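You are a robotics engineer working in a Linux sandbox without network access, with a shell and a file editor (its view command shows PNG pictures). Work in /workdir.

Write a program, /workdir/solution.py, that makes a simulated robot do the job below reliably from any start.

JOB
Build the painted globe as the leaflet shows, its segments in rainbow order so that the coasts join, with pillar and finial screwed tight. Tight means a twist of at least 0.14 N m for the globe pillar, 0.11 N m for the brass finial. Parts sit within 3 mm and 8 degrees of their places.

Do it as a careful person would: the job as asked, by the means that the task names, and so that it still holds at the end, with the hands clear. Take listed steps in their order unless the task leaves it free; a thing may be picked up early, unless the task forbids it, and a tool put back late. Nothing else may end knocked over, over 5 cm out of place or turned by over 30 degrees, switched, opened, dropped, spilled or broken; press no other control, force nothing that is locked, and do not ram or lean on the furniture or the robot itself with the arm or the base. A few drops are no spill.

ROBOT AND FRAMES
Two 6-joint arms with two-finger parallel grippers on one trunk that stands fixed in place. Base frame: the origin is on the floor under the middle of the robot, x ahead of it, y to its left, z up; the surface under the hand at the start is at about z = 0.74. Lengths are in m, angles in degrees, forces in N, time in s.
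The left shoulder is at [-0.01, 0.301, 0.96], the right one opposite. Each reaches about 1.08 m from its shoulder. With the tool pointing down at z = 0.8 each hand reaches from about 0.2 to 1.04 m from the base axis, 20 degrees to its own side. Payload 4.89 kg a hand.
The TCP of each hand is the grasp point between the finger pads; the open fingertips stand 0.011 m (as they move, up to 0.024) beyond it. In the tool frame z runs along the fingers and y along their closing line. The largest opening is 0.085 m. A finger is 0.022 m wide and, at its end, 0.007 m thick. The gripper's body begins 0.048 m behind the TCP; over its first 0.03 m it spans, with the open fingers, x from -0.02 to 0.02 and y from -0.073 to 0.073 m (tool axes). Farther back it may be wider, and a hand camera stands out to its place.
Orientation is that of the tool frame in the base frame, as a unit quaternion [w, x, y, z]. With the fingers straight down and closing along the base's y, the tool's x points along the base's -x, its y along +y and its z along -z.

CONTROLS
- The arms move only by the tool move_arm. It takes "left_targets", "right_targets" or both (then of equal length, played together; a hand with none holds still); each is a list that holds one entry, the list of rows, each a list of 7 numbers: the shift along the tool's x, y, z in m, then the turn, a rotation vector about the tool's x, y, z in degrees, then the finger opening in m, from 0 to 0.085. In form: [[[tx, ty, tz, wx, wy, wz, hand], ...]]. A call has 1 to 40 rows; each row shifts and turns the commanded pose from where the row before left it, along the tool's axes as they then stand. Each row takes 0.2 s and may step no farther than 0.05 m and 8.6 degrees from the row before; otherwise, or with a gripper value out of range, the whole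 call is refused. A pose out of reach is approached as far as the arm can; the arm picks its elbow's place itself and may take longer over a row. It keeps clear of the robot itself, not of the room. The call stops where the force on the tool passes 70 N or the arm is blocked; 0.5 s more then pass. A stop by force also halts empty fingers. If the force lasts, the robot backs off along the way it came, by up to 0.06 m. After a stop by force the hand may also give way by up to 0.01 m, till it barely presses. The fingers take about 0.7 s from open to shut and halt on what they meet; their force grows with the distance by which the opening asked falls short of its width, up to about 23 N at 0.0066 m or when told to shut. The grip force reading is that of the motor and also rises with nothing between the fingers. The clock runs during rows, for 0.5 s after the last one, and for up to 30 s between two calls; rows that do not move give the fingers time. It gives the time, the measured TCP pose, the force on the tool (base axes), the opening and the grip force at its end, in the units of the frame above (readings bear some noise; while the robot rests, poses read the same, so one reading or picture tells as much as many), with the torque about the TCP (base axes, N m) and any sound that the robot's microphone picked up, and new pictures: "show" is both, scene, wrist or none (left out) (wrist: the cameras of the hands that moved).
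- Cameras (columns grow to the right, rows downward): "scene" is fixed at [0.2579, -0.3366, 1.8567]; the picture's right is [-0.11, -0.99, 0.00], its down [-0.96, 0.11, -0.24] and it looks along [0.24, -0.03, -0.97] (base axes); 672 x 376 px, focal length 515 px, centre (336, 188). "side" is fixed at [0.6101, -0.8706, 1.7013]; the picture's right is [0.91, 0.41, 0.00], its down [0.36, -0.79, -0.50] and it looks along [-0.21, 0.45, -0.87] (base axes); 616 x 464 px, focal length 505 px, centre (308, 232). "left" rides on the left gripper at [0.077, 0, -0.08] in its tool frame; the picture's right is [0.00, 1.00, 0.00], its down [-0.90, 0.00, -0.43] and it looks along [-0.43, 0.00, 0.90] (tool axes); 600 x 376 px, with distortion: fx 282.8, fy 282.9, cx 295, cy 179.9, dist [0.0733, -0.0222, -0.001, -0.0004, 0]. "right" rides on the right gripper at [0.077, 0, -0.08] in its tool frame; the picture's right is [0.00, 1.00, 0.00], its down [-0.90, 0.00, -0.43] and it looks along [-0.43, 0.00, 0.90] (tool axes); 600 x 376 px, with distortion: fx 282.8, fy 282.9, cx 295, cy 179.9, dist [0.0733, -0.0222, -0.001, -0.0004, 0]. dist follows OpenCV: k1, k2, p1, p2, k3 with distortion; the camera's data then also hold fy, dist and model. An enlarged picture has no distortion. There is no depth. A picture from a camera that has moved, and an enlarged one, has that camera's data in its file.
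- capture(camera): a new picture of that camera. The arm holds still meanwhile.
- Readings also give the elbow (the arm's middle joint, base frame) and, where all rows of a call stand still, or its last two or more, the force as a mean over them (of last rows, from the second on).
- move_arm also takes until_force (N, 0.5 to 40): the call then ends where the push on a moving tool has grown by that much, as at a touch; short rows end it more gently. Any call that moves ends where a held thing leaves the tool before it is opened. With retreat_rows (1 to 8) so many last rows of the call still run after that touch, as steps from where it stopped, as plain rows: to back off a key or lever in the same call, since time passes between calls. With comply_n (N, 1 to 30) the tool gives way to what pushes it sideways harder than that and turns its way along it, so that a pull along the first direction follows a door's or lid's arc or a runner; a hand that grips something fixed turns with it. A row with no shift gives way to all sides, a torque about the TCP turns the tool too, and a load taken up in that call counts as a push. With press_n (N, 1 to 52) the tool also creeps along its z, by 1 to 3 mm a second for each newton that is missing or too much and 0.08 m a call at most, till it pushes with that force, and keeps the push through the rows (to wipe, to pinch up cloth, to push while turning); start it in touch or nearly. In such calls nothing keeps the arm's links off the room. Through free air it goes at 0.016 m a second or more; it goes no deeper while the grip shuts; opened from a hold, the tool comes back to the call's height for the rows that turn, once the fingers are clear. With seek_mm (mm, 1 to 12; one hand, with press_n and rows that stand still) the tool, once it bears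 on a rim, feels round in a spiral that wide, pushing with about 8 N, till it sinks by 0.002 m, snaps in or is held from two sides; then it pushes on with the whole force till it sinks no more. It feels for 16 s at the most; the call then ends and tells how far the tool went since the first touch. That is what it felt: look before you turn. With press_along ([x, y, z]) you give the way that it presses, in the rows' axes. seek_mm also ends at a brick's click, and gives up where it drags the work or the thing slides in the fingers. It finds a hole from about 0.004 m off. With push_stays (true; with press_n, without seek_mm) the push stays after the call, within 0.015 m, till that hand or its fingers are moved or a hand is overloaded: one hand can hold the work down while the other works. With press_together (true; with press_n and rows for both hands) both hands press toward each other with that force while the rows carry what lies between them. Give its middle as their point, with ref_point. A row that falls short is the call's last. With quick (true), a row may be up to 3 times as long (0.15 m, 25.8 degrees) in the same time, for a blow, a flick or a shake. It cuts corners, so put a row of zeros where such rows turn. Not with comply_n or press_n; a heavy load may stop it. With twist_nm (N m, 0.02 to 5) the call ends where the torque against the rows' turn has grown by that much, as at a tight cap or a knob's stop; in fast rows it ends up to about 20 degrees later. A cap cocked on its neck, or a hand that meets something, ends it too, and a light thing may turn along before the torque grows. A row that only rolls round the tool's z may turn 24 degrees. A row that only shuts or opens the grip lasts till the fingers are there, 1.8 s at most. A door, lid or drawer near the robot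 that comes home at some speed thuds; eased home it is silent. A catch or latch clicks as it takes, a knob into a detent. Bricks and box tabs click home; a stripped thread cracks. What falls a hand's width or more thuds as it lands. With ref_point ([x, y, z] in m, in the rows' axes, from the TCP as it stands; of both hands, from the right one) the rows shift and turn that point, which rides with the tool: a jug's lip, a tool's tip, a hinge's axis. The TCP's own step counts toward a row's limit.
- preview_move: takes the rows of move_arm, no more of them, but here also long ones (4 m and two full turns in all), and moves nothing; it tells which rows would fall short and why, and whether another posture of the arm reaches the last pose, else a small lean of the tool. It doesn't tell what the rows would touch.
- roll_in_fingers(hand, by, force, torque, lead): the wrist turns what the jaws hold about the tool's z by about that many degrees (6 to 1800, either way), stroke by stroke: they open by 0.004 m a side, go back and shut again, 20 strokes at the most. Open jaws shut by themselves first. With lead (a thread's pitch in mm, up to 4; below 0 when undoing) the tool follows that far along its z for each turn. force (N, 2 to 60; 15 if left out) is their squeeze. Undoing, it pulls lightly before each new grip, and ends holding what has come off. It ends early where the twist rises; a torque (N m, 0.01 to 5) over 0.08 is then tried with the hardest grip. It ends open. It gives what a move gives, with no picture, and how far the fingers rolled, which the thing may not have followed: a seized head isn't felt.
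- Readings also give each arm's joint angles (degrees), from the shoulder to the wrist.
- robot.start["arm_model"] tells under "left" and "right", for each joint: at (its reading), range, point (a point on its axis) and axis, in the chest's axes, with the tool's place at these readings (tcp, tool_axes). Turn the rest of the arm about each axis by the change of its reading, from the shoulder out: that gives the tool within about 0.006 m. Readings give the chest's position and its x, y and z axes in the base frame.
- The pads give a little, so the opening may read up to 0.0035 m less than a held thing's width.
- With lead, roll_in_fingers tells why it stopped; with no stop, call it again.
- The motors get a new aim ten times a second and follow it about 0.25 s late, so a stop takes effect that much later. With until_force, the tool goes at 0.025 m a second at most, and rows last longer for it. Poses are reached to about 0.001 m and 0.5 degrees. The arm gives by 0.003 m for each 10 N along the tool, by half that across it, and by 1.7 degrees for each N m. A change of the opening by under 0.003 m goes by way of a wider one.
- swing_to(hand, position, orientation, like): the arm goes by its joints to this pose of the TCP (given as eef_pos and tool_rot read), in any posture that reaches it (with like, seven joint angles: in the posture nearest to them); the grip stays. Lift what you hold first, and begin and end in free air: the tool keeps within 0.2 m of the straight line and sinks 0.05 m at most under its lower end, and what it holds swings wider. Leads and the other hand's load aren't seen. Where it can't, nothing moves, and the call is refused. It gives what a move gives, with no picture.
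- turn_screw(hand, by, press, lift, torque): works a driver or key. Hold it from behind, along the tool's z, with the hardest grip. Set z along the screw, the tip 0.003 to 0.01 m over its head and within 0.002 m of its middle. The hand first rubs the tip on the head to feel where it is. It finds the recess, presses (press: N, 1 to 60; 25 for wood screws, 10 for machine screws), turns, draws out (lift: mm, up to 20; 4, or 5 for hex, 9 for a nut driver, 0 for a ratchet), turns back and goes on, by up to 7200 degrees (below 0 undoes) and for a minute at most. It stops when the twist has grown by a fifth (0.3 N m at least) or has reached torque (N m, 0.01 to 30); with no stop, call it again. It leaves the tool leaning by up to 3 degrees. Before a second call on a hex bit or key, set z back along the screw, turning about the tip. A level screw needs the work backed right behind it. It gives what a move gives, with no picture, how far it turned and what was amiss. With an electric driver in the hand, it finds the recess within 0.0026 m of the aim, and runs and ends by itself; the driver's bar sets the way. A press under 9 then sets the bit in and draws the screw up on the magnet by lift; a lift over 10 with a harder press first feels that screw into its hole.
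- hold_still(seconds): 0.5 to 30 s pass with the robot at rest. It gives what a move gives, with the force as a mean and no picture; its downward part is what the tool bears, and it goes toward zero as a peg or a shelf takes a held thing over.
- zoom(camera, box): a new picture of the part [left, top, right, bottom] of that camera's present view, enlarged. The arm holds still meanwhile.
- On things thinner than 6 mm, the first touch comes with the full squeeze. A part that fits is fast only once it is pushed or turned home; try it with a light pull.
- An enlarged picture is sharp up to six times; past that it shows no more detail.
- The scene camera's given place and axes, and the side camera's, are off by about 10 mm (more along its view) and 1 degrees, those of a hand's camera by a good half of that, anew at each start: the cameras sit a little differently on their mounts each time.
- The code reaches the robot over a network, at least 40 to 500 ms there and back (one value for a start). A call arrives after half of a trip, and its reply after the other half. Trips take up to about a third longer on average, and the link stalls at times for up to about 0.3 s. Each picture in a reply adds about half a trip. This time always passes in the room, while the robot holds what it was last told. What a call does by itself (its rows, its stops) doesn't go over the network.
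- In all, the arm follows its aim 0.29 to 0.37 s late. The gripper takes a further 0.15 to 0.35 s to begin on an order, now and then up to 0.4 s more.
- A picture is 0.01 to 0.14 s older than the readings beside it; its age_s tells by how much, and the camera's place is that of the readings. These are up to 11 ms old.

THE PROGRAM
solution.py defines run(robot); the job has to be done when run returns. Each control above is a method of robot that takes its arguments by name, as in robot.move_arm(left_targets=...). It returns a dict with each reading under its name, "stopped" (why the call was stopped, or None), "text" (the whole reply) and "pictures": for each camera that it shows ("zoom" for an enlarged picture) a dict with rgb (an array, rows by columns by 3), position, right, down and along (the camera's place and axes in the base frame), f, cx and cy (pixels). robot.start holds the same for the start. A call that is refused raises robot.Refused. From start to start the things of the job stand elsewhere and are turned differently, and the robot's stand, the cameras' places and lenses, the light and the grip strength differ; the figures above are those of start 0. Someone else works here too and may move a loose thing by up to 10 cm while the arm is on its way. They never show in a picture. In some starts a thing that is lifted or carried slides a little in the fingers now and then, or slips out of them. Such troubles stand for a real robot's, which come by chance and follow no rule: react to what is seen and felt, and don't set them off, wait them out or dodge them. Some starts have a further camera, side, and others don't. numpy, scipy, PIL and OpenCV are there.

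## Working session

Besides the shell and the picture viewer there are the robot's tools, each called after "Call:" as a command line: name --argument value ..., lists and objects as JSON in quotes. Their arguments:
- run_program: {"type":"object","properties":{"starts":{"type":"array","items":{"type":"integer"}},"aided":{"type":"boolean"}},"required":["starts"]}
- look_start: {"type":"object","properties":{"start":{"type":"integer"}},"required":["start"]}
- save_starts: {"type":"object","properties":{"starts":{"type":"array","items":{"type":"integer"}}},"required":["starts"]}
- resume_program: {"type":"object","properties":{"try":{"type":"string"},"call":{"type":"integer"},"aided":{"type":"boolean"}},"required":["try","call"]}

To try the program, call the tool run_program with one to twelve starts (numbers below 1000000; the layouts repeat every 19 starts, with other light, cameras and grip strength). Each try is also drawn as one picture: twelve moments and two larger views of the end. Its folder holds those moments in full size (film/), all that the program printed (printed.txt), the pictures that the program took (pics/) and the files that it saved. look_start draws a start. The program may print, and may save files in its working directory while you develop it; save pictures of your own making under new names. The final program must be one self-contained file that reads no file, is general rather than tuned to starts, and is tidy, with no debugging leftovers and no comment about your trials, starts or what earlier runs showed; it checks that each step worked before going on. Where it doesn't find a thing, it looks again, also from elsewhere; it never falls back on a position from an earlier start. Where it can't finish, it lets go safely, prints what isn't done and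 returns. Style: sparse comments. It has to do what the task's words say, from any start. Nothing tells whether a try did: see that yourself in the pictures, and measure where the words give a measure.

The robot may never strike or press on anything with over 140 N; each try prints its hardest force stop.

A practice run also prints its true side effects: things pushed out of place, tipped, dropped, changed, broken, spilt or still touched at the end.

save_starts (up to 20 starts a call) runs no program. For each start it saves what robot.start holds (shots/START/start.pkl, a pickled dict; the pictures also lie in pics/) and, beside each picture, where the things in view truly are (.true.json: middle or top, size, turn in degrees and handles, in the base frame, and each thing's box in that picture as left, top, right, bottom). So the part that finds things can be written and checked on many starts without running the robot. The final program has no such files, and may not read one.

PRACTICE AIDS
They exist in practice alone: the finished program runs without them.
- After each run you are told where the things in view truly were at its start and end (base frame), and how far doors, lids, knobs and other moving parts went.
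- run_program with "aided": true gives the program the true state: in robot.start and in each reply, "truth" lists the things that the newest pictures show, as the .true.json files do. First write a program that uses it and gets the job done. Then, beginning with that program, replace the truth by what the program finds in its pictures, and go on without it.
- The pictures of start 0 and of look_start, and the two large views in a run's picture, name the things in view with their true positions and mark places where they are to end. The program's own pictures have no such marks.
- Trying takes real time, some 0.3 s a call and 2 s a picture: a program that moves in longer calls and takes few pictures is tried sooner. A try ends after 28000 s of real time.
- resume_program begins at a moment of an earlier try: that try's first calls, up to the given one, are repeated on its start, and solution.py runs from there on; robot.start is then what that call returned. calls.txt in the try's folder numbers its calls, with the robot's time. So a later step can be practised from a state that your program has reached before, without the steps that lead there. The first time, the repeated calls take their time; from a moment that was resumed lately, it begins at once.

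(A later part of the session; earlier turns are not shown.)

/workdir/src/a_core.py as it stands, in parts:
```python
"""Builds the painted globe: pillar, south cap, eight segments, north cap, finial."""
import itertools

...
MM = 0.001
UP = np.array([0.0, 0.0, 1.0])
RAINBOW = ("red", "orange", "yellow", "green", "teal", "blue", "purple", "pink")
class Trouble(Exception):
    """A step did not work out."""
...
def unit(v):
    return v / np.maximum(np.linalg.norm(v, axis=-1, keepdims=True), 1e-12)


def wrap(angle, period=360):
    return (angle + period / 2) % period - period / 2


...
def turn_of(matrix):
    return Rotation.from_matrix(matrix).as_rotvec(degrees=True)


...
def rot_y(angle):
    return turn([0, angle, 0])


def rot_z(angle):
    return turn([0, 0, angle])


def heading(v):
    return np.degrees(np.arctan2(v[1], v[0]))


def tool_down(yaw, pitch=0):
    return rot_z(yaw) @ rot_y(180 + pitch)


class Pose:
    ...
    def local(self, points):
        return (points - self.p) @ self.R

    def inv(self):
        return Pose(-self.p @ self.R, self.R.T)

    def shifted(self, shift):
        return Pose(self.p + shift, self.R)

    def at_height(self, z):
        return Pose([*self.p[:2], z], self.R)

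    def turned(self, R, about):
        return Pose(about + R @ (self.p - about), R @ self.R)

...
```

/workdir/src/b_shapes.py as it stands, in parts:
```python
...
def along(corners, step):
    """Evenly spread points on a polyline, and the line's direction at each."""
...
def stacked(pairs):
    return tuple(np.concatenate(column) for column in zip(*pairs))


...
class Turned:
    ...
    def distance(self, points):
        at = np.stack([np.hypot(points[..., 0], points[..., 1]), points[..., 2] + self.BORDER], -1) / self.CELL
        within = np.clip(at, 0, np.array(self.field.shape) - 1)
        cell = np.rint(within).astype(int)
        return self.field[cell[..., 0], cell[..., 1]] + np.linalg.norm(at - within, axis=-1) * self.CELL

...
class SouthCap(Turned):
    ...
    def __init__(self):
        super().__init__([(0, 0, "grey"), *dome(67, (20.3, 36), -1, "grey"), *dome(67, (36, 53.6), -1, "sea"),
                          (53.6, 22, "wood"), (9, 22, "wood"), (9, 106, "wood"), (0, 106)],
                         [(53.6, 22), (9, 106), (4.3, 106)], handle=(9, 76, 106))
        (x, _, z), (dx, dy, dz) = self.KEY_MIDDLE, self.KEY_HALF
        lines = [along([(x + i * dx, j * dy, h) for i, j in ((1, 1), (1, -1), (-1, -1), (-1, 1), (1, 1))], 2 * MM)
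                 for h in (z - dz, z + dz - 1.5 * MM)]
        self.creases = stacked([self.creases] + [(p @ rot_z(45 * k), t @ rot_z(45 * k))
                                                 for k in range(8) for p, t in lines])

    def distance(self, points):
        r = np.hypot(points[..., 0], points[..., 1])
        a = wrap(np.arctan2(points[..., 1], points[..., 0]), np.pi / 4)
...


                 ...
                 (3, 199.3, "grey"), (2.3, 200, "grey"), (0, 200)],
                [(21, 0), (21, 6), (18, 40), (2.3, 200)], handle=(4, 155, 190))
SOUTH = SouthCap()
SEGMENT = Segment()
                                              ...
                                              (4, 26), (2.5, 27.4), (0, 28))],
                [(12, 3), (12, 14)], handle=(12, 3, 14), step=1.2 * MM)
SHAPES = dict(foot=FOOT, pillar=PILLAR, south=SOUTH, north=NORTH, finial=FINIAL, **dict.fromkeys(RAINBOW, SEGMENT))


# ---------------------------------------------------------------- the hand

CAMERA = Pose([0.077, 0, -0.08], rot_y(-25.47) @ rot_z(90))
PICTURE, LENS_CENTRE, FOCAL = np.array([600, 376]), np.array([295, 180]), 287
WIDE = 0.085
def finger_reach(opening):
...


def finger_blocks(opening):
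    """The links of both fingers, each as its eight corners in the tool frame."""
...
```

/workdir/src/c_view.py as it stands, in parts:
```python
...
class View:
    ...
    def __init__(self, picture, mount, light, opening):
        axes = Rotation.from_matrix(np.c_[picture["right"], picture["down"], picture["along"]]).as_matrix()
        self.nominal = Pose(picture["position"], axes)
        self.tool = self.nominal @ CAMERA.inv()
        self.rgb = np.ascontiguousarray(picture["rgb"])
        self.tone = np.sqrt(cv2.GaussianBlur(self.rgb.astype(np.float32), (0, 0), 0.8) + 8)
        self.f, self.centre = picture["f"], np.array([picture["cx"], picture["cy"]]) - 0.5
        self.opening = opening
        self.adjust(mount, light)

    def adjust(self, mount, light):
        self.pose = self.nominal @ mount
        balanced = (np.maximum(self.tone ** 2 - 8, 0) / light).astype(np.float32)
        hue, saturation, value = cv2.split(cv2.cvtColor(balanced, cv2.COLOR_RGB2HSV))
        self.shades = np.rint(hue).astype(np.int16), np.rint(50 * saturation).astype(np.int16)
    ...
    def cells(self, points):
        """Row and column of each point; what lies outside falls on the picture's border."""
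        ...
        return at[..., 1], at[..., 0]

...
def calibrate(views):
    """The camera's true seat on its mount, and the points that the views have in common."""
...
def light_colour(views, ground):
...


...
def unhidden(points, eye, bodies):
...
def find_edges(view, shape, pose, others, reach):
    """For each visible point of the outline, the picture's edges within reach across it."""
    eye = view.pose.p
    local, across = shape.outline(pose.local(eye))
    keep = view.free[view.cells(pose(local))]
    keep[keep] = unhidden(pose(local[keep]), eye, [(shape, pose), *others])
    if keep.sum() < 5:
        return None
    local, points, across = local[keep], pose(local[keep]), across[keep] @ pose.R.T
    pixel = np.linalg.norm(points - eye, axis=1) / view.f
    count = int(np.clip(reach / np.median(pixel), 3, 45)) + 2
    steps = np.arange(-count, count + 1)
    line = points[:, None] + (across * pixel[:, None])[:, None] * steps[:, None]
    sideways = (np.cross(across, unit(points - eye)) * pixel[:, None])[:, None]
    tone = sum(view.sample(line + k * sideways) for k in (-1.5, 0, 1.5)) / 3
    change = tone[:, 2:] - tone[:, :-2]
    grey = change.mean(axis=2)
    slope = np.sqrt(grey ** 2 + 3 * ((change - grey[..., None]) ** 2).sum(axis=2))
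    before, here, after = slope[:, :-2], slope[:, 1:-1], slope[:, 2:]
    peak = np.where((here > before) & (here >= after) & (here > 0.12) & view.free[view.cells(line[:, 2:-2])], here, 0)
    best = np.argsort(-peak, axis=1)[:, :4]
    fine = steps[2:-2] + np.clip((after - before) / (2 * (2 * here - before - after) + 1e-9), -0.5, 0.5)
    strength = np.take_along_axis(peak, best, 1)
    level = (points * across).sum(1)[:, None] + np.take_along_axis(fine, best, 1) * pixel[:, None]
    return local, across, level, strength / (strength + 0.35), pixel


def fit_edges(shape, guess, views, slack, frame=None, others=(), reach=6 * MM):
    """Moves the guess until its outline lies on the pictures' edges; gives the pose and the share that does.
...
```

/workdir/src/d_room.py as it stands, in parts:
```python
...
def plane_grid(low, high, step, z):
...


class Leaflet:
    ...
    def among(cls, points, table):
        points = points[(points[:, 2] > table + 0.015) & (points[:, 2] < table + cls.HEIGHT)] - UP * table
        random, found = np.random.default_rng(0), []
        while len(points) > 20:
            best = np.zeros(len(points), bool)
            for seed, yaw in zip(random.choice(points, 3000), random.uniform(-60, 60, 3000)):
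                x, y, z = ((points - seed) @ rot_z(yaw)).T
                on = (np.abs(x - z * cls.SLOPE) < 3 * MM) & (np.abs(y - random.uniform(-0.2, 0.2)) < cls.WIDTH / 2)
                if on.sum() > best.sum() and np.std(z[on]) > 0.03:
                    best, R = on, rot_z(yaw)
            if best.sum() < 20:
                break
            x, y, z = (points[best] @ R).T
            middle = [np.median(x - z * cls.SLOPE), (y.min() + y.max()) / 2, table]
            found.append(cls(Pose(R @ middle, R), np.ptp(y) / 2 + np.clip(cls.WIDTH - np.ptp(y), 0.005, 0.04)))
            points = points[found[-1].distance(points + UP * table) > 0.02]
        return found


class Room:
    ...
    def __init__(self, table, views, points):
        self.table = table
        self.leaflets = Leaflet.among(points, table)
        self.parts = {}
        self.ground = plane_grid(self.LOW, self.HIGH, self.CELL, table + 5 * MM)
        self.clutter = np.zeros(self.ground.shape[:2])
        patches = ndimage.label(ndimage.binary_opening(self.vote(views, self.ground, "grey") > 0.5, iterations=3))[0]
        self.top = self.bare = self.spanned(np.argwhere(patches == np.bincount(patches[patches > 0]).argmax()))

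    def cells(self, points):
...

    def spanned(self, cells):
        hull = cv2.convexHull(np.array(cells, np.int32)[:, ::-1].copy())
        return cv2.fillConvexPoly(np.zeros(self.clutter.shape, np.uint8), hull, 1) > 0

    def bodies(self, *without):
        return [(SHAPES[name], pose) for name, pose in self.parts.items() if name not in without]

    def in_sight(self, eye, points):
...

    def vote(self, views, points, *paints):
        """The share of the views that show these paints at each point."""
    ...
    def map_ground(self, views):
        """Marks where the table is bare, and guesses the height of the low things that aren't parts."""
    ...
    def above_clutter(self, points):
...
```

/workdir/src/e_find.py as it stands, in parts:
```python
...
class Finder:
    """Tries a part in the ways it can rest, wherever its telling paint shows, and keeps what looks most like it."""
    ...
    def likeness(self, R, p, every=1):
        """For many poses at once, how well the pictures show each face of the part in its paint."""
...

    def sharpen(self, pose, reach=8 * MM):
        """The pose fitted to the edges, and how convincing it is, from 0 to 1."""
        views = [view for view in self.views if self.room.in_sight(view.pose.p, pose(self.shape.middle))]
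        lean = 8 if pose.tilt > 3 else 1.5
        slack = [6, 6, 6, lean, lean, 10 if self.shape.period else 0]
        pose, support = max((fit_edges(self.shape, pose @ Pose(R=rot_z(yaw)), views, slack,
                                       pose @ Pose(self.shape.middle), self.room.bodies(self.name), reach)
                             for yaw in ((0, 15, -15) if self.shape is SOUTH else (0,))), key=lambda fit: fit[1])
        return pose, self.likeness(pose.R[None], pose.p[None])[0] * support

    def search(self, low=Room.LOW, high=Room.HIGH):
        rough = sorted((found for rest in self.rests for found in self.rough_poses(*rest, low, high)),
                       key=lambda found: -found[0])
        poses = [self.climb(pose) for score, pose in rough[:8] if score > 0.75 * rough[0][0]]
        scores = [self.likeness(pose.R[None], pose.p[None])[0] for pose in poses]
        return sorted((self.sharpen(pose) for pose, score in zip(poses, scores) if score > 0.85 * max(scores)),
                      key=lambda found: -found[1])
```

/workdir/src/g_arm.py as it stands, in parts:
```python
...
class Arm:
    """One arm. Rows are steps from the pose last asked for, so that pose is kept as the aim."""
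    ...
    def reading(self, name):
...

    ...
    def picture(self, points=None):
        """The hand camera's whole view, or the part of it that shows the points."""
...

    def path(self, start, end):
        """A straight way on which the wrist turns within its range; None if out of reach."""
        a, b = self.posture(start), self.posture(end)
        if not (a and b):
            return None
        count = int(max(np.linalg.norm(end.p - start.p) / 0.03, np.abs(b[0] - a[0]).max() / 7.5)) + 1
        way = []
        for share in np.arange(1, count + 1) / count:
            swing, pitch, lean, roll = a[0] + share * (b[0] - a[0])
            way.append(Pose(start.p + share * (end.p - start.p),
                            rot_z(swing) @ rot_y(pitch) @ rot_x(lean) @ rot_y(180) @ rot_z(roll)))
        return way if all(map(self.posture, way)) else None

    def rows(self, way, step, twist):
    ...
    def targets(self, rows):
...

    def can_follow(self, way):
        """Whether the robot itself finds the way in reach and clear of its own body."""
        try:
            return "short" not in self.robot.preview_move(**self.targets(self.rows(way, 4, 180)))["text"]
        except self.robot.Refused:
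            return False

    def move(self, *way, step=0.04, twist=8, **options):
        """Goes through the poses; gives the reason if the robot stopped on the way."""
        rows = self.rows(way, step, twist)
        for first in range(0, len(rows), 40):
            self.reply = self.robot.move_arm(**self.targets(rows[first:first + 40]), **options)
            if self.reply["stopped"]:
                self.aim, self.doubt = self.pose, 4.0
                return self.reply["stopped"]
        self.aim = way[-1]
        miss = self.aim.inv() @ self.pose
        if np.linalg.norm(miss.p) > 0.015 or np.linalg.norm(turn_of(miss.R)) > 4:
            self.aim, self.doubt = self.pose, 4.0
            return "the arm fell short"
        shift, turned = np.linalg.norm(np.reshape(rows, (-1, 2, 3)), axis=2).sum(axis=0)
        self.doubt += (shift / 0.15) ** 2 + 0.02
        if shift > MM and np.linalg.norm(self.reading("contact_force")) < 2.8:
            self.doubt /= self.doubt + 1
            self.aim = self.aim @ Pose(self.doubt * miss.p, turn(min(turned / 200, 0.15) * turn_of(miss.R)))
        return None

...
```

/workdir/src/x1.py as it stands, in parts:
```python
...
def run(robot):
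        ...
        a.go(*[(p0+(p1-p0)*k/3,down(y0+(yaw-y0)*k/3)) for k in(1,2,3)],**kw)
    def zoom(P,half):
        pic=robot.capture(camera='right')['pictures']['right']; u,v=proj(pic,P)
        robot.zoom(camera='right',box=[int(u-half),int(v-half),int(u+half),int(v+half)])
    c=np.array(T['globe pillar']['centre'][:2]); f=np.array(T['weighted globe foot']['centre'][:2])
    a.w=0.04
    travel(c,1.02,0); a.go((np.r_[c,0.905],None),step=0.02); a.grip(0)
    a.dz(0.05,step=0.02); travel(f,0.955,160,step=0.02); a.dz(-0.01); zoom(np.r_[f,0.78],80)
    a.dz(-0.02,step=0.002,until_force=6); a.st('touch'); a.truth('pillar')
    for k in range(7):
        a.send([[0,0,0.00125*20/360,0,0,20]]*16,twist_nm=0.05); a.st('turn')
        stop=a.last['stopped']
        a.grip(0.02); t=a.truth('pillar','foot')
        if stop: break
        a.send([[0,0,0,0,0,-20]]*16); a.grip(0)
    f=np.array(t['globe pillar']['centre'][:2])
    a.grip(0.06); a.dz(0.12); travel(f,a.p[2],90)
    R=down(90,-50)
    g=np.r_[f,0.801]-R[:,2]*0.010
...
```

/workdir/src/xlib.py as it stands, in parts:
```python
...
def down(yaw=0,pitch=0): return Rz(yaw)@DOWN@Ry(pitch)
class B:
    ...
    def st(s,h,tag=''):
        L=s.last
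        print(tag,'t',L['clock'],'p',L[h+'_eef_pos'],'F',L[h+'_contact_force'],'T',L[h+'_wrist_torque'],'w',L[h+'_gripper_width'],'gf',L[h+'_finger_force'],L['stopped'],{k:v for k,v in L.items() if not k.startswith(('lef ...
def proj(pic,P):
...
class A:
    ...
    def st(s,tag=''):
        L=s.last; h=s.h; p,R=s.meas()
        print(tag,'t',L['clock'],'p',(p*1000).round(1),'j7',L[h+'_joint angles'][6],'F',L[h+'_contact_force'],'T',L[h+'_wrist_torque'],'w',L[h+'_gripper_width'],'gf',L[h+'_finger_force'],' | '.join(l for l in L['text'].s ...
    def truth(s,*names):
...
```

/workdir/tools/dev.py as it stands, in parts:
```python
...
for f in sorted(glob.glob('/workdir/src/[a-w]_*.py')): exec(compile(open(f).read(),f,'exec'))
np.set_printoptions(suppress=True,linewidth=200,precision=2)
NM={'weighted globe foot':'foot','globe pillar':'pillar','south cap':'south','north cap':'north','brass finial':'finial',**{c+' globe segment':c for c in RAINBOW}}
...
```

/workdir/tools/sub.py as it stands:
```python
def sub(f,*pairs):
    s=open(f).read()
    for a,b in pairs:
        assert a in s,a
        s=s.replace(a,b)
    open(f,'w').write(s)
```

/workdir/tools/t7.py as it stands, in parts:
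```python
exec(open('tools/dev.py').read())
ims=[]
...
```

View /workdir/v/a.png

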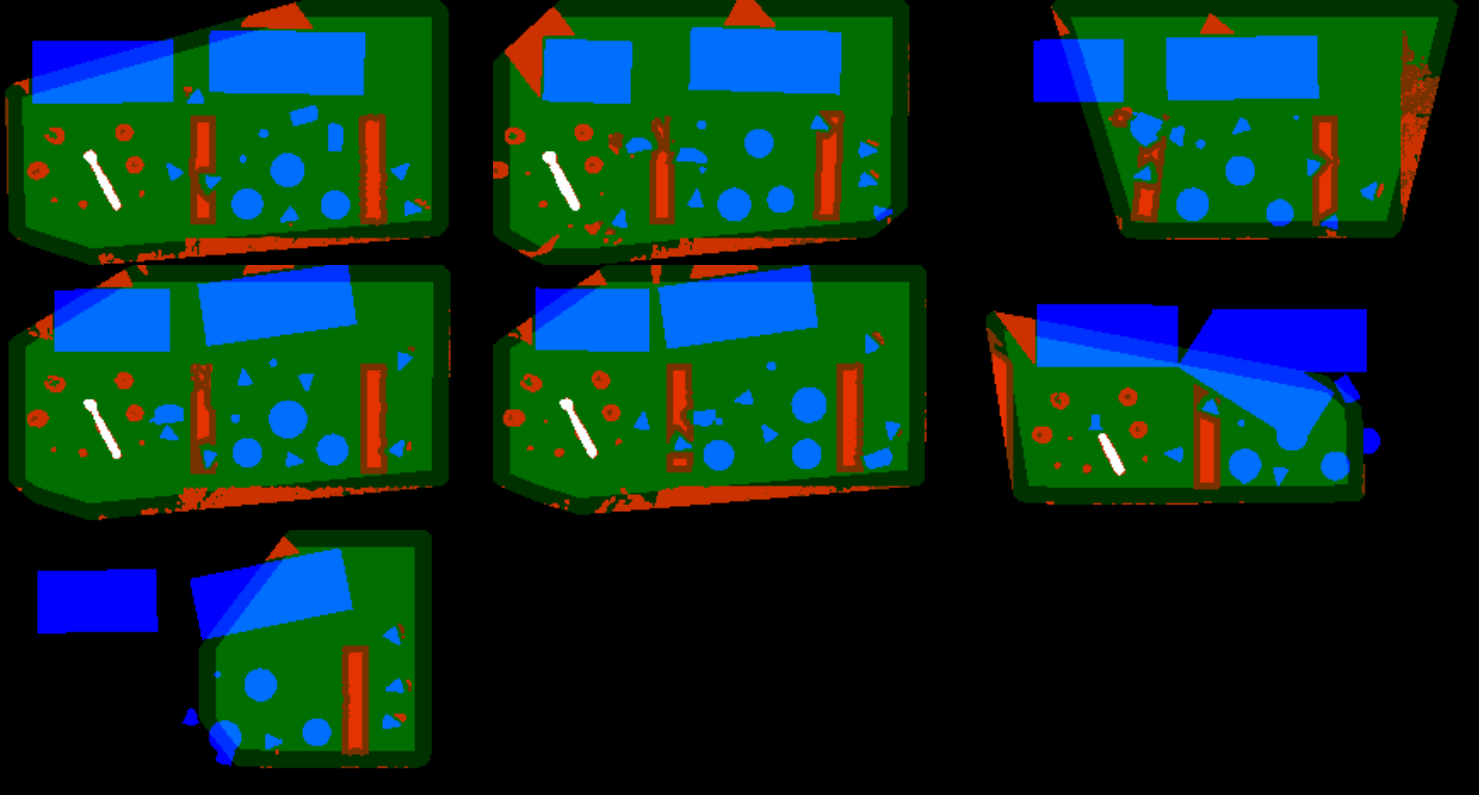

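```bash
cd /workdir && python - <<'EOF'
exec(open('tools/sub.py').read())
sub('src/d_room.py',('''        patches = ndimage.label(ndimage.binary_opening(self.vote(views, self.ground, "grey") > 0.5, iterations=3))[0]
        self.top = self.bare = self.spanned(np.argwhere(patches == np.bincount(patches[patches > 0]).argmax()))
''','''        grey = (self.vote(views, self.ground, "grey") > 0.6) | (self.distance(self.ground, table=False) < 0)
        gains = [np.cumsum(grey.mean(axis) - 0.35) for axis in (1, 0)]
        self.top, self.bare = np.zeros((2, *grey.shape), bool)
        self.top[tuple(slice(gain[:len(gain) // 2].argmin(), gain.argmax() + 1) for gain in gains)] = True
'''),('''    def spanned(self, cells):
        hull = cv2.convexHull(np.array(cells, np.int32)[:, ::-1].copy())
        return cv2.fillConvexPoly(np.zeros(self.clutter.shape, np.uint8), hull, 1) > 0

''',''),("and np.std(z[on]) > 0.03:","and np.mean(points[on, 2] > 0.11) > 0.2:"),("if best.sum() < 20:","if best.sum() < 16:"))
sub('src/g_arm.py',('''    def path(self, start, end):
        """A straight way on which''','''    def path(self, start, end, bow=0.0):
        """A way, straight or bowed to the side, on which'''),
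('''        count = int(max(np.linalg.norm(end.p - start.p) / 0.03, np.abs(b[0] - a[0]).max() / 7.5)) + 1
        way = []''','''        count = int(max(np.hypot(np.linalg.norm(end.p - start.p), 3 * bow) / 0.03, np.abs(b[0] - a[0]).max() / 7.5)) + 1
        way, aside = [], bow * unit(np.cross(UP, end.p - start.p))'''),
("share * (end.p - start.p),\n","share * (end.p - start.p) + np.sin(np.pi * share) * aside,\n"),
('''        return way if all(map(self.posture, way)) else None''','''        postures = [a, *map(self.posture, way)]
        return way if all(postures) and np.abs(np.diff([turns for turns, _ in postures], axis=0)).max() < 25 else None'''),
('''        try:
            return "short" not in self.robot.preview_move(**self.targets(self.rows(way, 4, 180)))["text"]''','''        rows = self.rows(way[::-1][::len(way) // 38 + 1][::-1], 4, 180)
        try:
            return "short" not in self.robot.preview_move(**self.targets(rows))["text"]'''),
('''        self.opening = opening
        self.move(self.aim)
''','''        self.opening = opening
        self.move(self.aim)

    def force(self):
        self.move(self.aim, self.aim, self.aim)
        return self.reading("mean force" if f"{self.side}_mean force" in self.reply else "contact_force")
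'''))
sub('src/a_core.py',("import itertools","import functools\nimport itertools"),('''    def turned(self''','''    def backed(self, distance):
        return self.shifted(-distance * self.R[:, 2])

    def turned(self'''))
sub('src/b_shapes.py',("handle=(4, 155, 190)","handle=(4, 45, 190)"),("handle=(9, 76, 106)","handle=(9, 45, 106)"),("handle=(12, 3, 14)","handle=(12, 1.5, 14)"),
('''FOOT = ''','''class Group:
    """Parts that are joined, seen as one shape."""

    def __init__(self, members):
        self.members, self.middle = members, np.zeros(3)
        self.hull = np.vstack([pose(shape.hull) for shape, pose in members])

    def outline(self, eye):
        return stacked((pose(points), across @ pose.R.T)
                       for shape, pose in self.members for points, across in [shape.outline(pose.local(eye))])


FOOT = '''),
('''**dict.fromkeys(RAINBOW, SEGMENT))
''','''**dict.fromkeys(RAINBOW, SEGMENT))
# Where each part sits in the finished globe, in the leaflet's order.
SEATS = dict(foot=Pose(), pillar=Pose(UP * 22 * MM), south=Pose(UP * 62 * MM),
             **{name: Pose(UP * 84 * MM, rot_z(45 * k)) @ Pose(-SEGMENT.axis) for k, name in enumerate(RAINBOW)},
             north=Pose(UP * 169 * MM), finial=Pose(UP * 212 * MM))
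'''))
s=open('src/b_shapes.py').read().rstrip()+'''


@functools.cache
def hand_shell(opening):
    """Balls that cover the hand with a margin: centres in the tool frame, and radii."""
    balls = []
    for index, block in enumerate(finger_blocks(opening)):
        counts = [int(np.linalg.norm(np.diff(block, axis=axis), axis=-1).max() / (8 * MM)) + 2 for axis in range(3)]
        points = ndimage.zoom(block, (*np.divide(counts, 2), 1), order=1, mode="nearest").reshape(-1, 3)
        balls += [(*point / MM, 0.8 if index < 4 else 3) for point in points]
    balls += [(0, y, -70, 26) for y in (-25, 0, 25)] + [(0, 0, z, 50) for z in range(-110, -280, -20)]
    balls += [(-40, 0, -95, 29), (-40, 0, -112, 29), (82, 0, -100, 36), (52, 0, -125, 20)]
    return np.array(balls)[:, :3] * MM, np.array(balls)[:, 3] * MM


'''
open('src/b_shapes.py','w').write(s)
sub('src/c_view.py',('''    keep[keep] = unhidden(pose(local[keep]), eye, [(shape, pose), *others])''','''    own = [(member, pose @ seat) for member, seat in shape.members] if isinstance(shape, Group) else [(shape, pose)]
    keep[keep] = unhidden(pose(local[keep]), eye, [*own, *others])'''))
EOF
cat > src/h_plan.py <<'EOF'
# ---------------------------------------------------------------- planning

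class Grasp:
    """The tool's pose in a part's frame; the fingertips stand shift along its x beside the handle's axis."""
    GAP = 2 * MM

    def __init__(self, shape, azimuth, lean, shift, level, play):
        radius, low, high = shape.handle
        self.opening, self.lean = round(2 * radius + play, 4), lean
        tip = Pose(rot_z(azimuth) @ [shift, 0, level + self.GAP + 11 * MM * abs(np.sin(np.radians(lean)))],
                   tool_down(azimuth, lean))
        self.pose = tip.backed(finger_reach(2 * radius))
        x, _, z = tip.local(np.arange(low, high - MM, MM / 2)[:, None] * UP).T
        self.contact = np.sum((np.abs(x) < 9.5 * MM) & (z < -MM) & (z > -37 * MM)) * MM / 2
        self.cost = max(0, 11 - self.contact / MM) + 3 * (play < 10 * MM)


class Planner:
    OVERHEAD, CARRY = 0.32, 0.122

    def __init__(self, arm, room):
        self.arm, self.room = arm, room

    def clearance(self, tool, opening, without=(), load=None):
        """How far the arm, the hand and the load (points in the tool frame) keep from everything."""
        posture = self.arm.posture(tool)
        if not posture:
            return -1.0
        centres, radii = hand_shell(opening)
        links, load = along(posture[1], 0.03)[0], np.empty((0, 3)) if load is None else load
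        centres = np.vstack([tool(centres), links, tool(load)])
        radii = np.r_[radii, np.full(len(links), 0.066), np.zeros(len(load))]
        return (np.minimum(self.room.distance(centres, without, within=0.1), self.room.above_clutter(centres)) - radii).min()

    def can_enter(self, tool, opening, without=()):
        way = [tool, tool.backed(0.015)] + [tool.backed(0.035).shifted(UP * z) for z in (0, 0.03, 0.06, 0.1)]
        return all(map(self.arm.posture, way)) and all(self.clearance(pose, opening, without) > 0 for pose in way)

    def raised(self, tool, z):
        heights = np.arange(z, tool.p[2], -0.015)
        return next((tool.at_height(h) for h in heights if self.arm.posture(tool.at_height(h + 3 * MM))), tool)

    def routes(self, start, goal, opening, load=None, without=()):
        """Ways up, across and down that clear everything, the lowest first."""
        lowest = hand_shell(opening)[0] if load is None else np.vstack([hand_shell(opening)[0], load])
        for height in self.room.table + self.CARRY + np.arange(0 if load is not None else 0.02, 0.22, 0.03):
            a, b = (self.raised(tool, height - (lowest @ tool.R[2]).min()) for tool in (start, goal))
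            for bow in (0, 0.05, -0.05, 0.1, -0.1, 0.16, -0.16):
                way = self.arm.path(a, b, bow)
                if not way or bow and not all(self.room.top[self.room.cells(tool.p)] for tool in way):
                    continue
                if all(self.clearance(tool, opening, without, load) > 8 * MM for tool in way):
                    yield [a, *way, goal]

    def viewpoints(self, points, without, count):
        """Poses overhead from which the camera sees the points, from directions well apart."""
        target, options = (points.min(axis=0) + points.max(axis=0)) / 2, []
        z = max(self.room.table + self.OVERHEAD, points[:, 2].max() + 0.13)
        points = points[::len(points) // 30 + 1]
        for azimuth, lean in itertools.product(range(0, 360, 30), (32, 22, 10)):
            sight = rot_z(azimuth) @ rot_y(lean) @ UP
            eye = target + sight * (z - CAMERA.p[2] - target[2]) / sight[2]
            seen = np.mean(self.room.in_sight(eye, points) & unhidden(points, eye, self.room.bodies(*without)))
            for yaw in range(0, 360, 30):
                tool = Pose(eye, tool_down(yaw, 6)) @ Pose(-CAMERA.p)
                q = (tool @ CAMERA).local(points)
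                at, posture = LENS_CENTRE + FOCAL * q[:, :2] / q[:, 2:], self.arm.posture(tool)
                if posture and posture[0][0] > Arm.LEAST_SWING + 7 and self.arm.posture(tool.shifted(UP * 0.01)):
                    framed = np.mean(((at > 12) & (at < (585, 235))).all(axis=1))
                    options.append((tool, sight, posture[0][3], seen * framed))
        chosen, here, roll = [], self.arm.aim, self.arm.reading("joint angles")[-1]
        for _ in range(count if options else 0):
            def merit(option):
                apart = min([np.linalg.norm(option[1] - other[1]) for other in chosen] or [1.5 - option[1][2]])
                return 2 * option[3] + apart - 0.5 * np.linalg.norm(option[0].p - here.p) - abs(option[2] - roll) / 800
            chosen.append(max(options, key=merit))
            here, _, roll, _ = chosen[-1]
        return [option[0] for option in chosen]

    def grasp_to_fit(self, name, seat):
        """A grasp from above that suits both the part's present place and its seat."""
        shape, pose = SHAPES[name], self.room.parts[name]
        if pose.tilt > 40:
            return None
        level = max(shape.handle[1], shape.handle[2] - 40 * MM)
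        sides = [(0, 6.5 * MM), (180, -6.5 * MM)] if shape is SEGMENT else [(a, 0) for a in range(0, 360, 20)]
        options = []
        for (azimuth, shift), play in itertools.product(sides, (14 * MM, 5 * MM)):
            grasp = Grasp(shape, azimuth, 0, shift, level, play)
            ends = [pose @ grasp.pose, seat @ grasp.pose][:2 if shape is SEGMENT else 1]
            if all(map(self.arm.posture, ends)) and self.can_enter(ends[0], grasp.opening):
                rolls = [self.arm.posture(tool)[0][3] for tool in ends]
                cramped = 1 - min(self.clearance(ends[0], grasp.opening, [name]) / 0.01, 1)
                strain = np.abs(rolls).max() / 180
                options.append((grasp.cost + 2 * cramped + strain + 9 * strain ** 12 + np.ptp(rolls) / 180, grasp))
        return min(options, key=lambda option: option[0])[1] if options else None

    def free_spots(self, name):
        """Places on the bare table with room for the part, the best first."""
        room = self.room
        free = room.bare & (room.distance(room.ground + UP * 0.015, [name], table=False) > 5 * MM)
        space = ndimage.distance_transform_edt(free) * room.CELL
        reach = np.linalg.norm((room.ground - self.arm.base)[..., :2], axis=-1)
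        away = np.linalg.norm(room.ground - room.parts.get(name, self.arm.aim).p, axis=-1)
        merit = np.minimum(space, 0.07) - 0.04 * away - 0.2 * np.maximum(np.abs(reach - 0.55) - 0.1, 0)
        merit[space < (0.06 if name in ("south", "north") else 0.038)] = -1
        spots = []
        while len(spots) < 12 and merit.max() > -1:
            spots.append(room.ground.reshape(-1, 3)[merit.argmax()])
            merit[np.linalg.norm(room.ground - spots[-1], axis=-1) < 0.04] = -1
        return spots

    def resting(self, shape, spot, R):
        return Pose(spot - R @ shape.middle, R).at_height(self.room.table - (shape.hull @ R[2]).min())

    def place_to_stand(self, name, grip, opening, spots):
        """Where a part can be stood upright by the tool at the pose grip in its frame."""
        options = []
        for (rank, spot), yaw in itertools.product(enumerate(spots), range(0, 360, 20)):
            place = self.resting(SHAPES[name], spot, rot_z(yaw))
            if posture := self.arm.posture(place @ grip):
                options.append((rank + abs(posture[0][2]) / 25 + (posture[0][3] / 130) ** 4, place))
        for _, place in sorted(options, key=lambda option: option[0]):
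            if self.can_enter(place @ grip, opening, [name]):
                yield place

    def place_to_lie(self, name, grip, opening, spots, R):
        """Where a lying part can be laid with its handle toward the arm."""
        for off, spot in itertools.product((0, 30, -30, 60, -60, 100, -100), spots):
            place = self.resting(SHAPES[name], spot, rot_z(heading(self.arm.base - spot) + off - heading(R[:, 2])) @ R)
            body = place(SHAPES[name].hull)
            if (self.room.bare[self.room.cells(body)].all() and self.room.distance(body, [name], False).min() > 8 * MM
                    and self.can_enter((place @ grip).shifted(UP * 2 * MM), opening, [name])):
                yield place

    def regrasps(self, name):
        """Grasps and places to stand the part up in the open, then those to lay it where that is easier."""
        shape, pose, spots = SHAPES[name], self.room.parts[name], self.free_spots(name)
        levels = np.arange(max(shape.handle[1], shape.handle[2] - 25 * MM), shape.handle[1] - MM, -25 * MM)
        level_closing = heading(pose.R[2]) + np.array([0, 10, -10, 22, -22])
        azimuths = np.r_[level_closing, level_closing + 180] if pose.tilt > 20 else np.arange(0, 360, 30)
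        grasps = [Grasp(shape, *choice) for choice in itertools.product(
            azimuths, range(-110, 111, 10), np.arange(-9, 10, 3) * MM, levels, (14 * MM, 6 * MM))]
        grasps = [grasp for grasp in grasps if grasp.contact > 5.5 * MM and (pose @ grasp.pose).tilt > 120]
        grasps.sort(key=lambda g: g.cost + (g.lean / 30) ** 2 + ((180 - (pose @ g.pose).tilt) / 30) ** 2)
        usable = {}
        for grasp in grasps:
            key = tuple(grasp.pose.R.round(2).flat)
            if key not in usable and self.can_enter(pose @ grasp.pose, grasp.opening):
                usable[key] = grasp
                if abs(grasp.lean) <= 70:
                    for place in itertools.islice(self.place_to_stand(name, grasp.pose, grasp.opening, spots), 4):
                        yield grasp, place
        for grasp in usable.values():
            for place in itertools.islice(self.place_to_lie(name, grasp.pose, grasp.opening, spots, pose.R), 4):
                yield grasp, place

    def collar_grips(self, pillar, sweep):
        """Slanting grips on the pillar's collar that can turn clockwise by the sweep, the roomiest first."""
        options = []
        for yaw, lean in itertools.product(range(0, 360, 15), (-60, 42)):
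            tool = Pose(pillar(UP * 38.5 * MM), tool_down(yaw, lean)).backed(0.01)
            turned = [tool.turned(rot_z(-angle), pillar.p) for angle in np.linspace(0, sweep, 5)]
            if all(map(self.arm.path, turned, turned[1:])):
                space = min(self.clearance(pose, 0.056, ["foot", "pillar"]) for pose in turned)
                lean_of_wrist = max(abs(self.arm.posture(pose)[0][2]) for pose in turned)
                if space > 0:
                    options.append((lean_of_wrist / 90 - min(space, 0.02) / 0.01, turned))
        for _, turned in sorted(options, key=lambda option: option[0]):
            if all(self.can_enter(pose, 0.056) for pose in turned):
                yield turned[0]


EOF
cat > src/m_build.py <<'EOF'
# ---------------------------------------------------------------- looking

class Lookout:
    """Keeps the room's map and the globe's pose up to date with the right hand's camera."""
    # Camera place (x, y), heading and lean of a sweep over the table within reach.
    SWEEP = [(0.38, -0.6, 0, 20), (0.38, -0.4, 0, 20), (0.36, -0.18, 0, 20), (0.36, 0.04, 0, 20), (0.37, 0.23, 0, 24),
             (0.46, 0.12, 10, 34), (0.44, 0.2, -80, 10), (0.64, 0.1, -90, 14), (0.44, -0.08, -80, 14),
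             (0.7, -0.24, -90, 14), (0.44, -0.44, -80, 14), (0.7, -0.62, -20, 10), (0.72, -0.76, 110, 14),
             (0.44, -0.68, 70, 14), (0.66, -0.44, 125, 14), (0.46, -0.28, 60, 16), (0.7, -0.08, 100, 14),
             (0.6, -0.05, 170, 15)]
    LOOSE = ("north", *RAINBOW, "south", "pillar", "finial")
    SURE = 0.45

    def __init__(self, robot):
        self.arm = Arm(robot, "right")
        self.room = self.plan = self.globe = None
        self.placed = ["foot"]
        self.held, self.in_hand = None, Pose()
        self.sweeps = 0

    def go(self, *way, **options):
        stopped = self.arm.move(*way, **options)
        if self.held and self.arm.width < SHAPES[self.held].handle[0]:
            name, self.held = self.held, None
            raise Trouble(f"{name} slipped out of the fingers")
        if stopped and not options.keys() & {"until_force", "twist_nm"}:
            raise Trouble(stopped)
        return stopped

    def travel(self, goal):
        """Goes there over everything else; says whether there was a way."""
        load = self.in_hand(SHAPES[self.held].hull) if self.held else None
        opening = round(max(self.arm.width, self.arm.opening), 3)
        for way in itertools.islice(self.plan.routes(self.arm.aim, goal, opening, load), 4):
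            if self.arm.can_follow(way):
                self.go(*way, goal, step=0.03 if self.held else 0.045)
                return True
        note('no route', goal.p)  # DBG
        return False

    def close_ups(self, points, without, count=3):
        self.arm.opening = WIDE
        margin = np.vstack([points + shift for shift in 0.012 * np.vstack([np.eye(3), -np.eye(3)])])
        return [self.arm.picture(margin) for tool in self.plan.viewpoints(points, without, count) if self.travel(tool)]

    def sweep(self, table):
        arm, views = self.arm, []
        arm.opening = WIDE
        shift, swivel = [(0, 0), (0.03, 20), (0.015, -20)][self.sweeps % 3]
        self.sweeps += 1
        for x, y, yaw, lean in self.SWEEP:
            eye = [x + shift * np.sign(0.55 - x), y - shift * np.sign(y + 0.25), table + 0.45]
            tool = Pose(eye, tool_down(yaw + swivel, 15 - lean)) @ Pose(-CAMERA.p)
            way = next(filter(None, (arm.path(arm.aim, tool, bow) for bow in (0, 0.06, -0.06))), None)
            if way:
                self.go(*way, tool, step=0.045)
                views.append(arm.picture())
        return views

    def survey(self):
        """Maps the table and finds every part that isn't in the globe yet."""
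        first = self.room is None
        table, before = (0.74, {}) if first else (self.room.table, self.room.parts)
        views = self.sweep(table)
        mount, points = calibrate(views)
        if first:
            self.arm.mount = mount
            self.arm.light = light_colour(views, plane_grid((0.35, -0.65), (0.7, 0.2), 0.01, table))
            for view in views:
                view.adjust(self.arm.mount, self.arm.light)
        self.room = Room(table, views, points)
        self.plan = Planner(self.arm, self.room)
        note('survey', len(views), len(points), mount.p * 1000, turn_of(mount.R), [(l.pose.p[:2], round(l.pose.yaw), l.half_width.round(3)) for l in self.room.leaflets])  # DBG
        self.find_globe(views)
        doubtful = {}
        for name in (name for name in self.LOOSE if name not in self.placed):
            finder = Finder(name, self.room, views)
            found = [finder.sharpen(before[name])] if name in before else []
            if not found or found[0][1] < 0.6:
                found = sorted(found + finder.search(), key=lambda candidate: -candidate[1])
            if found and found[0][1] > 0.35:
                self.room.parts[name] = found[0][0]
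            if not found or found[0][1] < 0.6 or name == "finial":
                doubtful[name] = found
            note(' ', name, [(p.p.round(3).tolist(), round(p.tilt), round(float(q), 2)) for p, q in found[:2]])  # DBG
        for name, found in doubtful.items():
            self.choose(name, found)
        self.room.map_ground(views)

    def choose(self, name, found):
        """Looks closely at each likely place of a part and keeps the best."""
        shape, visited, best = SHAPES[name], [], (None, self.SURE)
        for pose, score in found:
            middle = pose(shape.middle)
            if len(visited) > 2 or best[1] > 0.7 or any(np.linalg.norm(middle - other) < 0.03 for other in visited):
                continue
            visited.append(middle)
            finder = Finder(name, self.room, self.close_ups(pose(shape.hull), [name]))
            results = [finder.sharpen(pose), *finder.search(middle - 0.08, middle + 0.08)]
            note('  choose', name, [(p.p.round(3).tolist(), round(p.tilt), round(float(q), 2)) for p, q in results[:3]])  # DBG
            best = max([best, *results], key=lambda candidate: candidate[1])
        self.room.parts.pop(name, None)
        if best[0]:
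            self.room.parts[name] = best[0]

    def fit_globe(self, guess, views, others=(), reach=6 * MM, rise=2):
        group = Group([(SHAPES[name], SEATS[name]) for name in self.placed])
        slack = [5, 5, rise, 0, 0, 8 * ("south" in self.placed)]
        return fit_edges(group, guess, views, slack, others=[*self.room.bodies(*self.placed), *others], reach=reach)

    def set_globe(self, pose):
        self.globe = pose
        self.room.parts.update({name: pose @ SEATS[name] for name in self.placed})

    def find_globe(self, views):
        fits = [self.fit_globe(self.globe, views)] if self.globe else []
        if not fits or fits[0][1] < 0.65:
            feet = Finder("foot", self.room, views).search()[:3]
            yaws = range(0, 360 if "red" in self.placed else 45 if "south" in self.placed else 1, 15)
            for foot, _ in feet:
                turned = [Pose(foot.p, rot_z(yaw)) for yaw in yaws]
                turned.sort(key=lambda pose: -self.colours_agree(pose, views))
                fits += [self.fit_globe(pose, views) for pose in turned[:3]]
        if not fits or max(support for _, support in fits) < 0.5:
            raise Trouble("the foot was not found")
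        self.set_globe(max(fits, key=lambda fit: fit[1])[0])

    def colours_agree(self, globe, views):
        seats = [(name, globe @ SEATS[name]) for name in RAINBOW if name in self.placed]
        return sum(Finder(name, self.room, views).likeness(seat.R[None], seat.p[None])[0] for name, seat in seats)

    def look_at_globe(self, newest):
        seat = self.globe @ SEATS[newest]
        points = np.vstack([self.globe(FOOT.hull), seat(SHAPES[newest].hull), *(
            self.room.parts[name](SHAPES[name].hull) for name in self.placed)])
        views = self.close_ups(points, [newest, *self.placed])
        pose, support = self.fit_globe(self.globe, views, [(SHAPES[newest], seat)], 10 * MM)
        note('globe', (pose.p - self.globe.p) * 1000, round(wrap(pose.yaw - self.globe.yaw), 1), round(support, 2), pose.p * 1000, round(pose.yaw, 1))  # DBG
        if support < 0.5:
            raise Trouble("the globe is not where it was")
        self.set_globe(pose)
        self.room.table = pose.p[2]
        return views

    def confirm(self, name):
        """Checks that a part sits in its place, and counts it in."""
        shape, views = SHAPES[name], self.look_at_globe(name)
        seat = self.globe @ SEATS[name]
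        finder = Finder(name, self.room, views)
        pose, support = max((finder.fit(seat.shifted(UP * z), 5 * MM) for z in (0, 5 * MM, 9 * MM)), key=lambda f: f[1])
        off = seat.inv() @ pose
        note('confirm', name, off.p * 1000, turn_of(off.R), round(support, 2)); check(self, name, pose)  # DBG
        self.room.parts[name] = pose
        if support < 0.5 or np.linalg.norm(off(shape.middle) - shape.middle) > 2.4 * MM or off.tilt > 4:
            raise Trouble(f"{name} does not sit in its place")
        self.placed.append(name)
        # The rainbow starts on the key that leaves the last gap facing the robot.
        self.set_globe(Pose(self.globe.p, rot_z(225 + wrap(pose.yaw, 45))) if name == "south" else self.globe)

    def locate(self, name):
        if name not in self.room.parts:
            raise Trouble(f"{name} was not found")
        shape, pose = SHAPES[name], self.room.parts[name]
        finder = Finder(name, self.room, self.close_ups(pose(shape.hull), [name]))
        found = [finder.sharpen(pose)]
        if found[0][1] < 0.62:
            found += finder.search(pose(shape.middle) - 0.08, pose(shape.middle) + 0.08)
        pose, score = max(found, key=lambda candidate: candidate[1])
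        note('locate', name, len(finder.views), round(score, 2), pose.p * 1000, round(pose.tilt, 1)); check(self, name, pose)  # DBG
        if score < self.SURE or len(finder.views) < 2:
            raise Trouble(f"{name} is not where it was")
        self.room.parts[name] = Pose(pose.p, rot_z(pose.yaw)) if pose.tilt < 2.5 else pose
        return finder.views


# ---------------------------------------------------------------- handling

class Handler(Lookout):
    """Picks parts up and sets them down."""

    def pick(self, name, grasp, views):
        arm, shape, pose, others = self.arm, SHAPES[name], self.room.parts[name], self.room.bodies(name)
        arm.opening = grasp.opening
        if not self.travel((pose @ grasp.pose).backed(0.035)):
            raise Trouble(f"there is no way to {name}")
        view = arm.picture(pose(shape.hull))
        slack = [2, 2, 2, *[2 * (pose.tilt > 1)] * 2, 3]
        seen, support = fit_edges(shape, pose, [view], np.divide(slack, 4), others=others, reach=2 * MM)
        note('hover', name, (seen.p - pose.p) * 1000, round(support, 2), 'lean', grasp.lean, 'contact', grasp.contact, grasp.opening)  # DBG
        if support < 0.45:
            raise Trouble(f"{name} has been moved")
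        pose = fit_edges(shape, pose, [*views, view], slack, others=others, reach=2 * MM)[0]
        tool = pose @ grasp.pose
        if self.go(tool.backed(0.02), tool.backed(8 * MM), tool.backed(5 * MM), tool.backed(2 * MM), tool,
                   step=5 * MM, until_force=7):
            self.go(arm.aim.backed(0.035), step=0.01)
            raise Trouble(f"the fingers met something at {name}")
        arm.grip(0)
        note('grip', arm.width, arm.reading('contact_force'), (arm.pose.p - tool.p) * 1000)  # DBG
        if abs(arm.width - 2 * shape.handle[0]) > 3.5 * MM:
            arm.grip(grasp.opening)
            self.go(tool.backed(0.035), step=0.01)
            raise Trouble(f"the fingers missed {name}")
        self.held, self.in_hand = name, grasp.pose.inv()
        del self.room.parts[name]
        self.go(tool.shifted(UP * 0.02), step=5 * MM)

    def look_in_hand(self):
        """Measures how the part sits between the fingers."""
        shape = SHAPES[self.held]
        body = (self.arm.pose @ self.in_hand)(shape.hull)
        view = self.arm.picture(np.vstack([body + shift for shift in 8 * MM * np.vstack([np.eye(3), -np.eye(3)])]))
        pads, best = view.tool @ Pose(UP * 0.017), (None, 0.0)
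        for drop, swing in ((0, 0), (4, 0), (0, 8), (0, -8), (8, 0), (2, 18), (2, -18), (16, 0)):
            guess = pads @ Pose(UP * drop * MM, rot_y(swing)) @ pads.inv() @ view.tool @ self.in_hand
            fit = fit_edges(shape, guess, [view], [2.5, 0.4, 3, 0.7, 4, 4], pads)
            best = max(best, fit, key=lambda found: found[1])
            if best[1] > 0.78:
                break
        d = pads.inv() @ best[0] @ self.in_hand.inv() @ view.tool.inv() @ pads; note('in hand', self.held, d.p * 1000, turn_of(d.R), round(best[1], 2), (drop, swing)); check(self, self.held, best[0])  # DBG
        if best[1] < 0.45:
            raise Trouble(f"{self.held} sits badly in the fingers")
        self.in_hand = view.tool.inv() @ best[0]

    def tool_for(self, place):
        """The tool pose that brings the held part there."""
        return place @ self.in_hand.inv()

    def height(self):
        return (self.arm.pose @ self.in_hand).p[2]

    def let_go(self, play):
        name, self.held = self.held, None
        self.room.parts[name] = self.arm.pose @ self.in_hand
        self.arm.grip(round(2 * SHAPES[name].handle[0] + play, 4))

    def put_down(self, place, play=12 * MM):
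        if not self.travel(self.tool_for(place.shifted(UP * 0.03))):
            raise Trouble(f"there is no way to set {self.held} down")
        self.look_in_hand()
        self.go(self.tool_for(place.shifted(UP * 0.02)), self.tool_for(place.shifted(UP * 5 * MM)), step=5 * MM, twist=3)
        self.go(self.tool_for(place.shifted(UP * -0.7 * MM)), step=1.5 * MM, until_force=3)
        note('put down', self.arm.reading('contact_force'), (self.height() - place.p[2]) * 1000)  # DBG
        self.let_go(play)
        self.go(self.arm.aim.shifted(UP * MM), self.arm.aim.shifted(UP * 3 * MM).backed(0.035), step=8 * MM)

    def shift_part(self, name, views):
        """Stands a part up where it is easy to take, or brings it nearer to that."""
        pose = self.room.parts[name]
        for grasp, place in self.plan.regrasps(name):
            start, end = pose @ grasp.pose, place @ grasp.pose
            load = grasp.pose.inv()(SHAPES[name].hull)
            there = next(self.plan.routes(self.arm.aim, start.backed(0.035), grasp.opening), None)
            across = there and next(self.plan.routes(start, end, grasp.opening, load, [name]), None)
            if across and self.arm.can_follow([*there, start, *across]):
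                note('shift', name, 'tool tilt', round(180 - start.tilt), round(180 - end.tilt), place.p, round(place.tilt), self.arm.posture(start)[0], self.arm.posture(end)[0])  # DBG
                self.pick(name, grasp, views)
                return self.put_down(place, grasp.opening - 2 * SHAPES[name].handle[0])
        raise Trouble(f"{name} cannot be taken where it lies")

    def fetch(self, name):
        for _ in range(4):
            views = self.locate(name)
            grasp = self.plan.grasp_to_fit(name, self.globe @ SEATS[name])
            if grasp:
                return self.pick(name, grasp, views)
            self.shift_part(name, views)
        raise Trouble(f"{name} could not be stood up")

    def empty_hand(self):
        name, spots = self.held, self.plan.free_spots(self.held)
        opening, grip = round(self.arm.width + 12 * MM, 3), self.in_hand.inv()
        places = itertools.chain(self.plan.place_to_stand(name, grip, opening, spots),
                                 self.plan.place_to_lie(name, grip, opening, spots, (self.arm.pose @ self.in_hand).R))
        for place in itertools.islice(places, 12):
            if self.travel(self.tool_for(place.shifted(UP * 0.03))):
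                self.go(self.tool_for(place), step=1.5 * MM, until_force=3)
                self.let_go(12 * MM)
                return self.go(self.arm.aim.backed(0.035), step=8 * MM)
        raise Trouble(f"there is no room to set {name} down")

    def stand_clear(self):
        if self.held:
            self.empty_hand()
        self.go(self.plan.raised(self.arm.aim, self.room.table + 0.36), step=0.02)


# ---------------------------------------------------------------- building

class Builder(Handler):
    # How far each part sinks over its stud, rod or key, and how much of that is thread.
    ENTRY = dict(pillar=(12 * MM, 6 * MM), south=(160 * MM, 0), north=(53 * MM, 0), finial=(10 * MM, 6 * MM),
                 **dict.fromkeys(RAINBOW, (9 * MM, 0)))
    NUDGES = np.array([(0, 0, 0), (0, 0, 0), (1.2, 0, 0), (-1.2, 0, 0), (0, 1.2, 0), (0, -1.2, 0)]) * MM

    def __init__(self, robot):
        super().__init__(robot)
        self.started = None

    def bring(self, seat, shift, **options):
        """Moves the held part's bottom to this shift from its seat, without turning the tool."""
        lever = self.arm.pose.R @ self.in_hand.p
        return self.go(Pose(seat(shift) - lever, self.arm.aim.R), **options)

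    def line_up(self, seat, shift):
        """Measures the globe and the held part once more, and sets the part upright at the shift from its seat."""
        self.look_in_hand()
        view = self.arm.picture(np.vstack([self.room.parts[name](SHAPES[name].hull) for name in self.placed]))
        load = [(SHAPES[self.held], view.tool @ self.in_hand)]
        pose, support = self.fit_globe(self.globe, [view], load, 3 * MM, rise=0)
        note('line up', (pose.p - self.globe.p) * 1000, round(wrap(pose.yaw - self.globe.yaw), 1), round(support, 2))  # DBG
        if support < 0.45 or np.linalg.norm(pose.p - self.globe.p) > 2.5 * MM:
            raise Trouble("the globe has been moved")
        tool = self.tool_for(seat @ Pose(shift))
        if not self.arm.posture(tool) or tool.tilt < 160:
            raise Trouble(f"{self.held} hangs askew")
        if np.linalg.norm(turn_of(self.arm.pose.R.T @ tool.R)) > 0.7:
            self.go(tool, tool, step=5 * MM, twist=2)

    def sink(self, seat):
        """Lowers the held part over its stud, rod or key, trying a little aside where it catches."""
        entry, thread = self.ENTRY[self.held]
        for attempt, nudge in enumerate(self.NUDGES):
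            self.bring(seat, nudge + UP * (entry + 2.5 * MM), step=3 * MM)
            if attempt:
                self.look_in_hand()
                self.bring(seat, nudge + UP * (entry + 2.5 * MM), step=3 * MM)
            self.bring(seat, nudge + UP * max(entry - 14 * MM, thread - MM), step=1.5 * MM, until_force=6)
            note('sink', attempt, round((self.height() - seat.p[2]) * 1000, 1), self.arm.reading('contact_force'), bool(self.arm.reply['stopped']))  # DBG
            for _ in range(6):
                left = self.height() - seat.p[2]
                if left < thread + 1.3 * MM:
                    return
                if left > entry - 2 * MM:
                    break
                give = np.clip(self.arm.force() * [1, 1, 0] * 0.25 * MM, -1.5 * MM, 1.5 * MM)
                start = self.arm.aim.shifted(give + UP * MM)
                end = start.at_height(self.arm.pose.p[2] - left + thread - 0.7 * MM)
                self.go(start, end, step=4 * MM if left > 0.02 else 1.5 * MM, until_force=7)
                note('  on', give * 1000, round((self.height() - seat.p[2]) * 1000, 1), self.arm.reading('contact_force'), bool(self.arm.reply['stopped']))  # DBG
            self.go(self.arm.aim.shifted(UP * (seat.p[2] + entry + 3 * MM - self.height())), step=5 * MM)
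        raise Trouble(f"{self.held} does not go into its place")

    def set_segment(self, name):
        seat = self.globe @ SEATS[name]
        lift = self.room.table + Planner.CARRY - seat.p[2]
        near = [0.03, 0, lift]
        if self.travel(self.tool_for(seat @ Pose([0.1, 0, lift]))):
            self.go(self.tool_for(seat @ Pose(near)), step=0.015)
        elif not self.travel(self.tool_for(seat @ Pose(near))):
            raise Trouble("there is no way to the globe")
        self.line_up(seat, near)
        if self.bring(seat, [5 * MM, 0, 13 * MM], step=5 * MM, until_force=5):
            self.bring(seat, near, step=5 * MM)
            raise Trouble(f"{name} met something on its way in")
        self.sink(seat)
        self.let_go(4.5 * MM)
        note('open', self.arm.reading('contact_force'), self.arm.width)  # DBG
        self.go(self.arm.aim.shifted(UP * 0.02), step=5 * MM)
        self.go(self.arm.aim.shifted(UP * 0.06), step=0.02)

    def set_on_axis(self, name):
        seat, above = self.globe @ SEATS[name], UP * (self.ENTRY[name][0] + 0.018)
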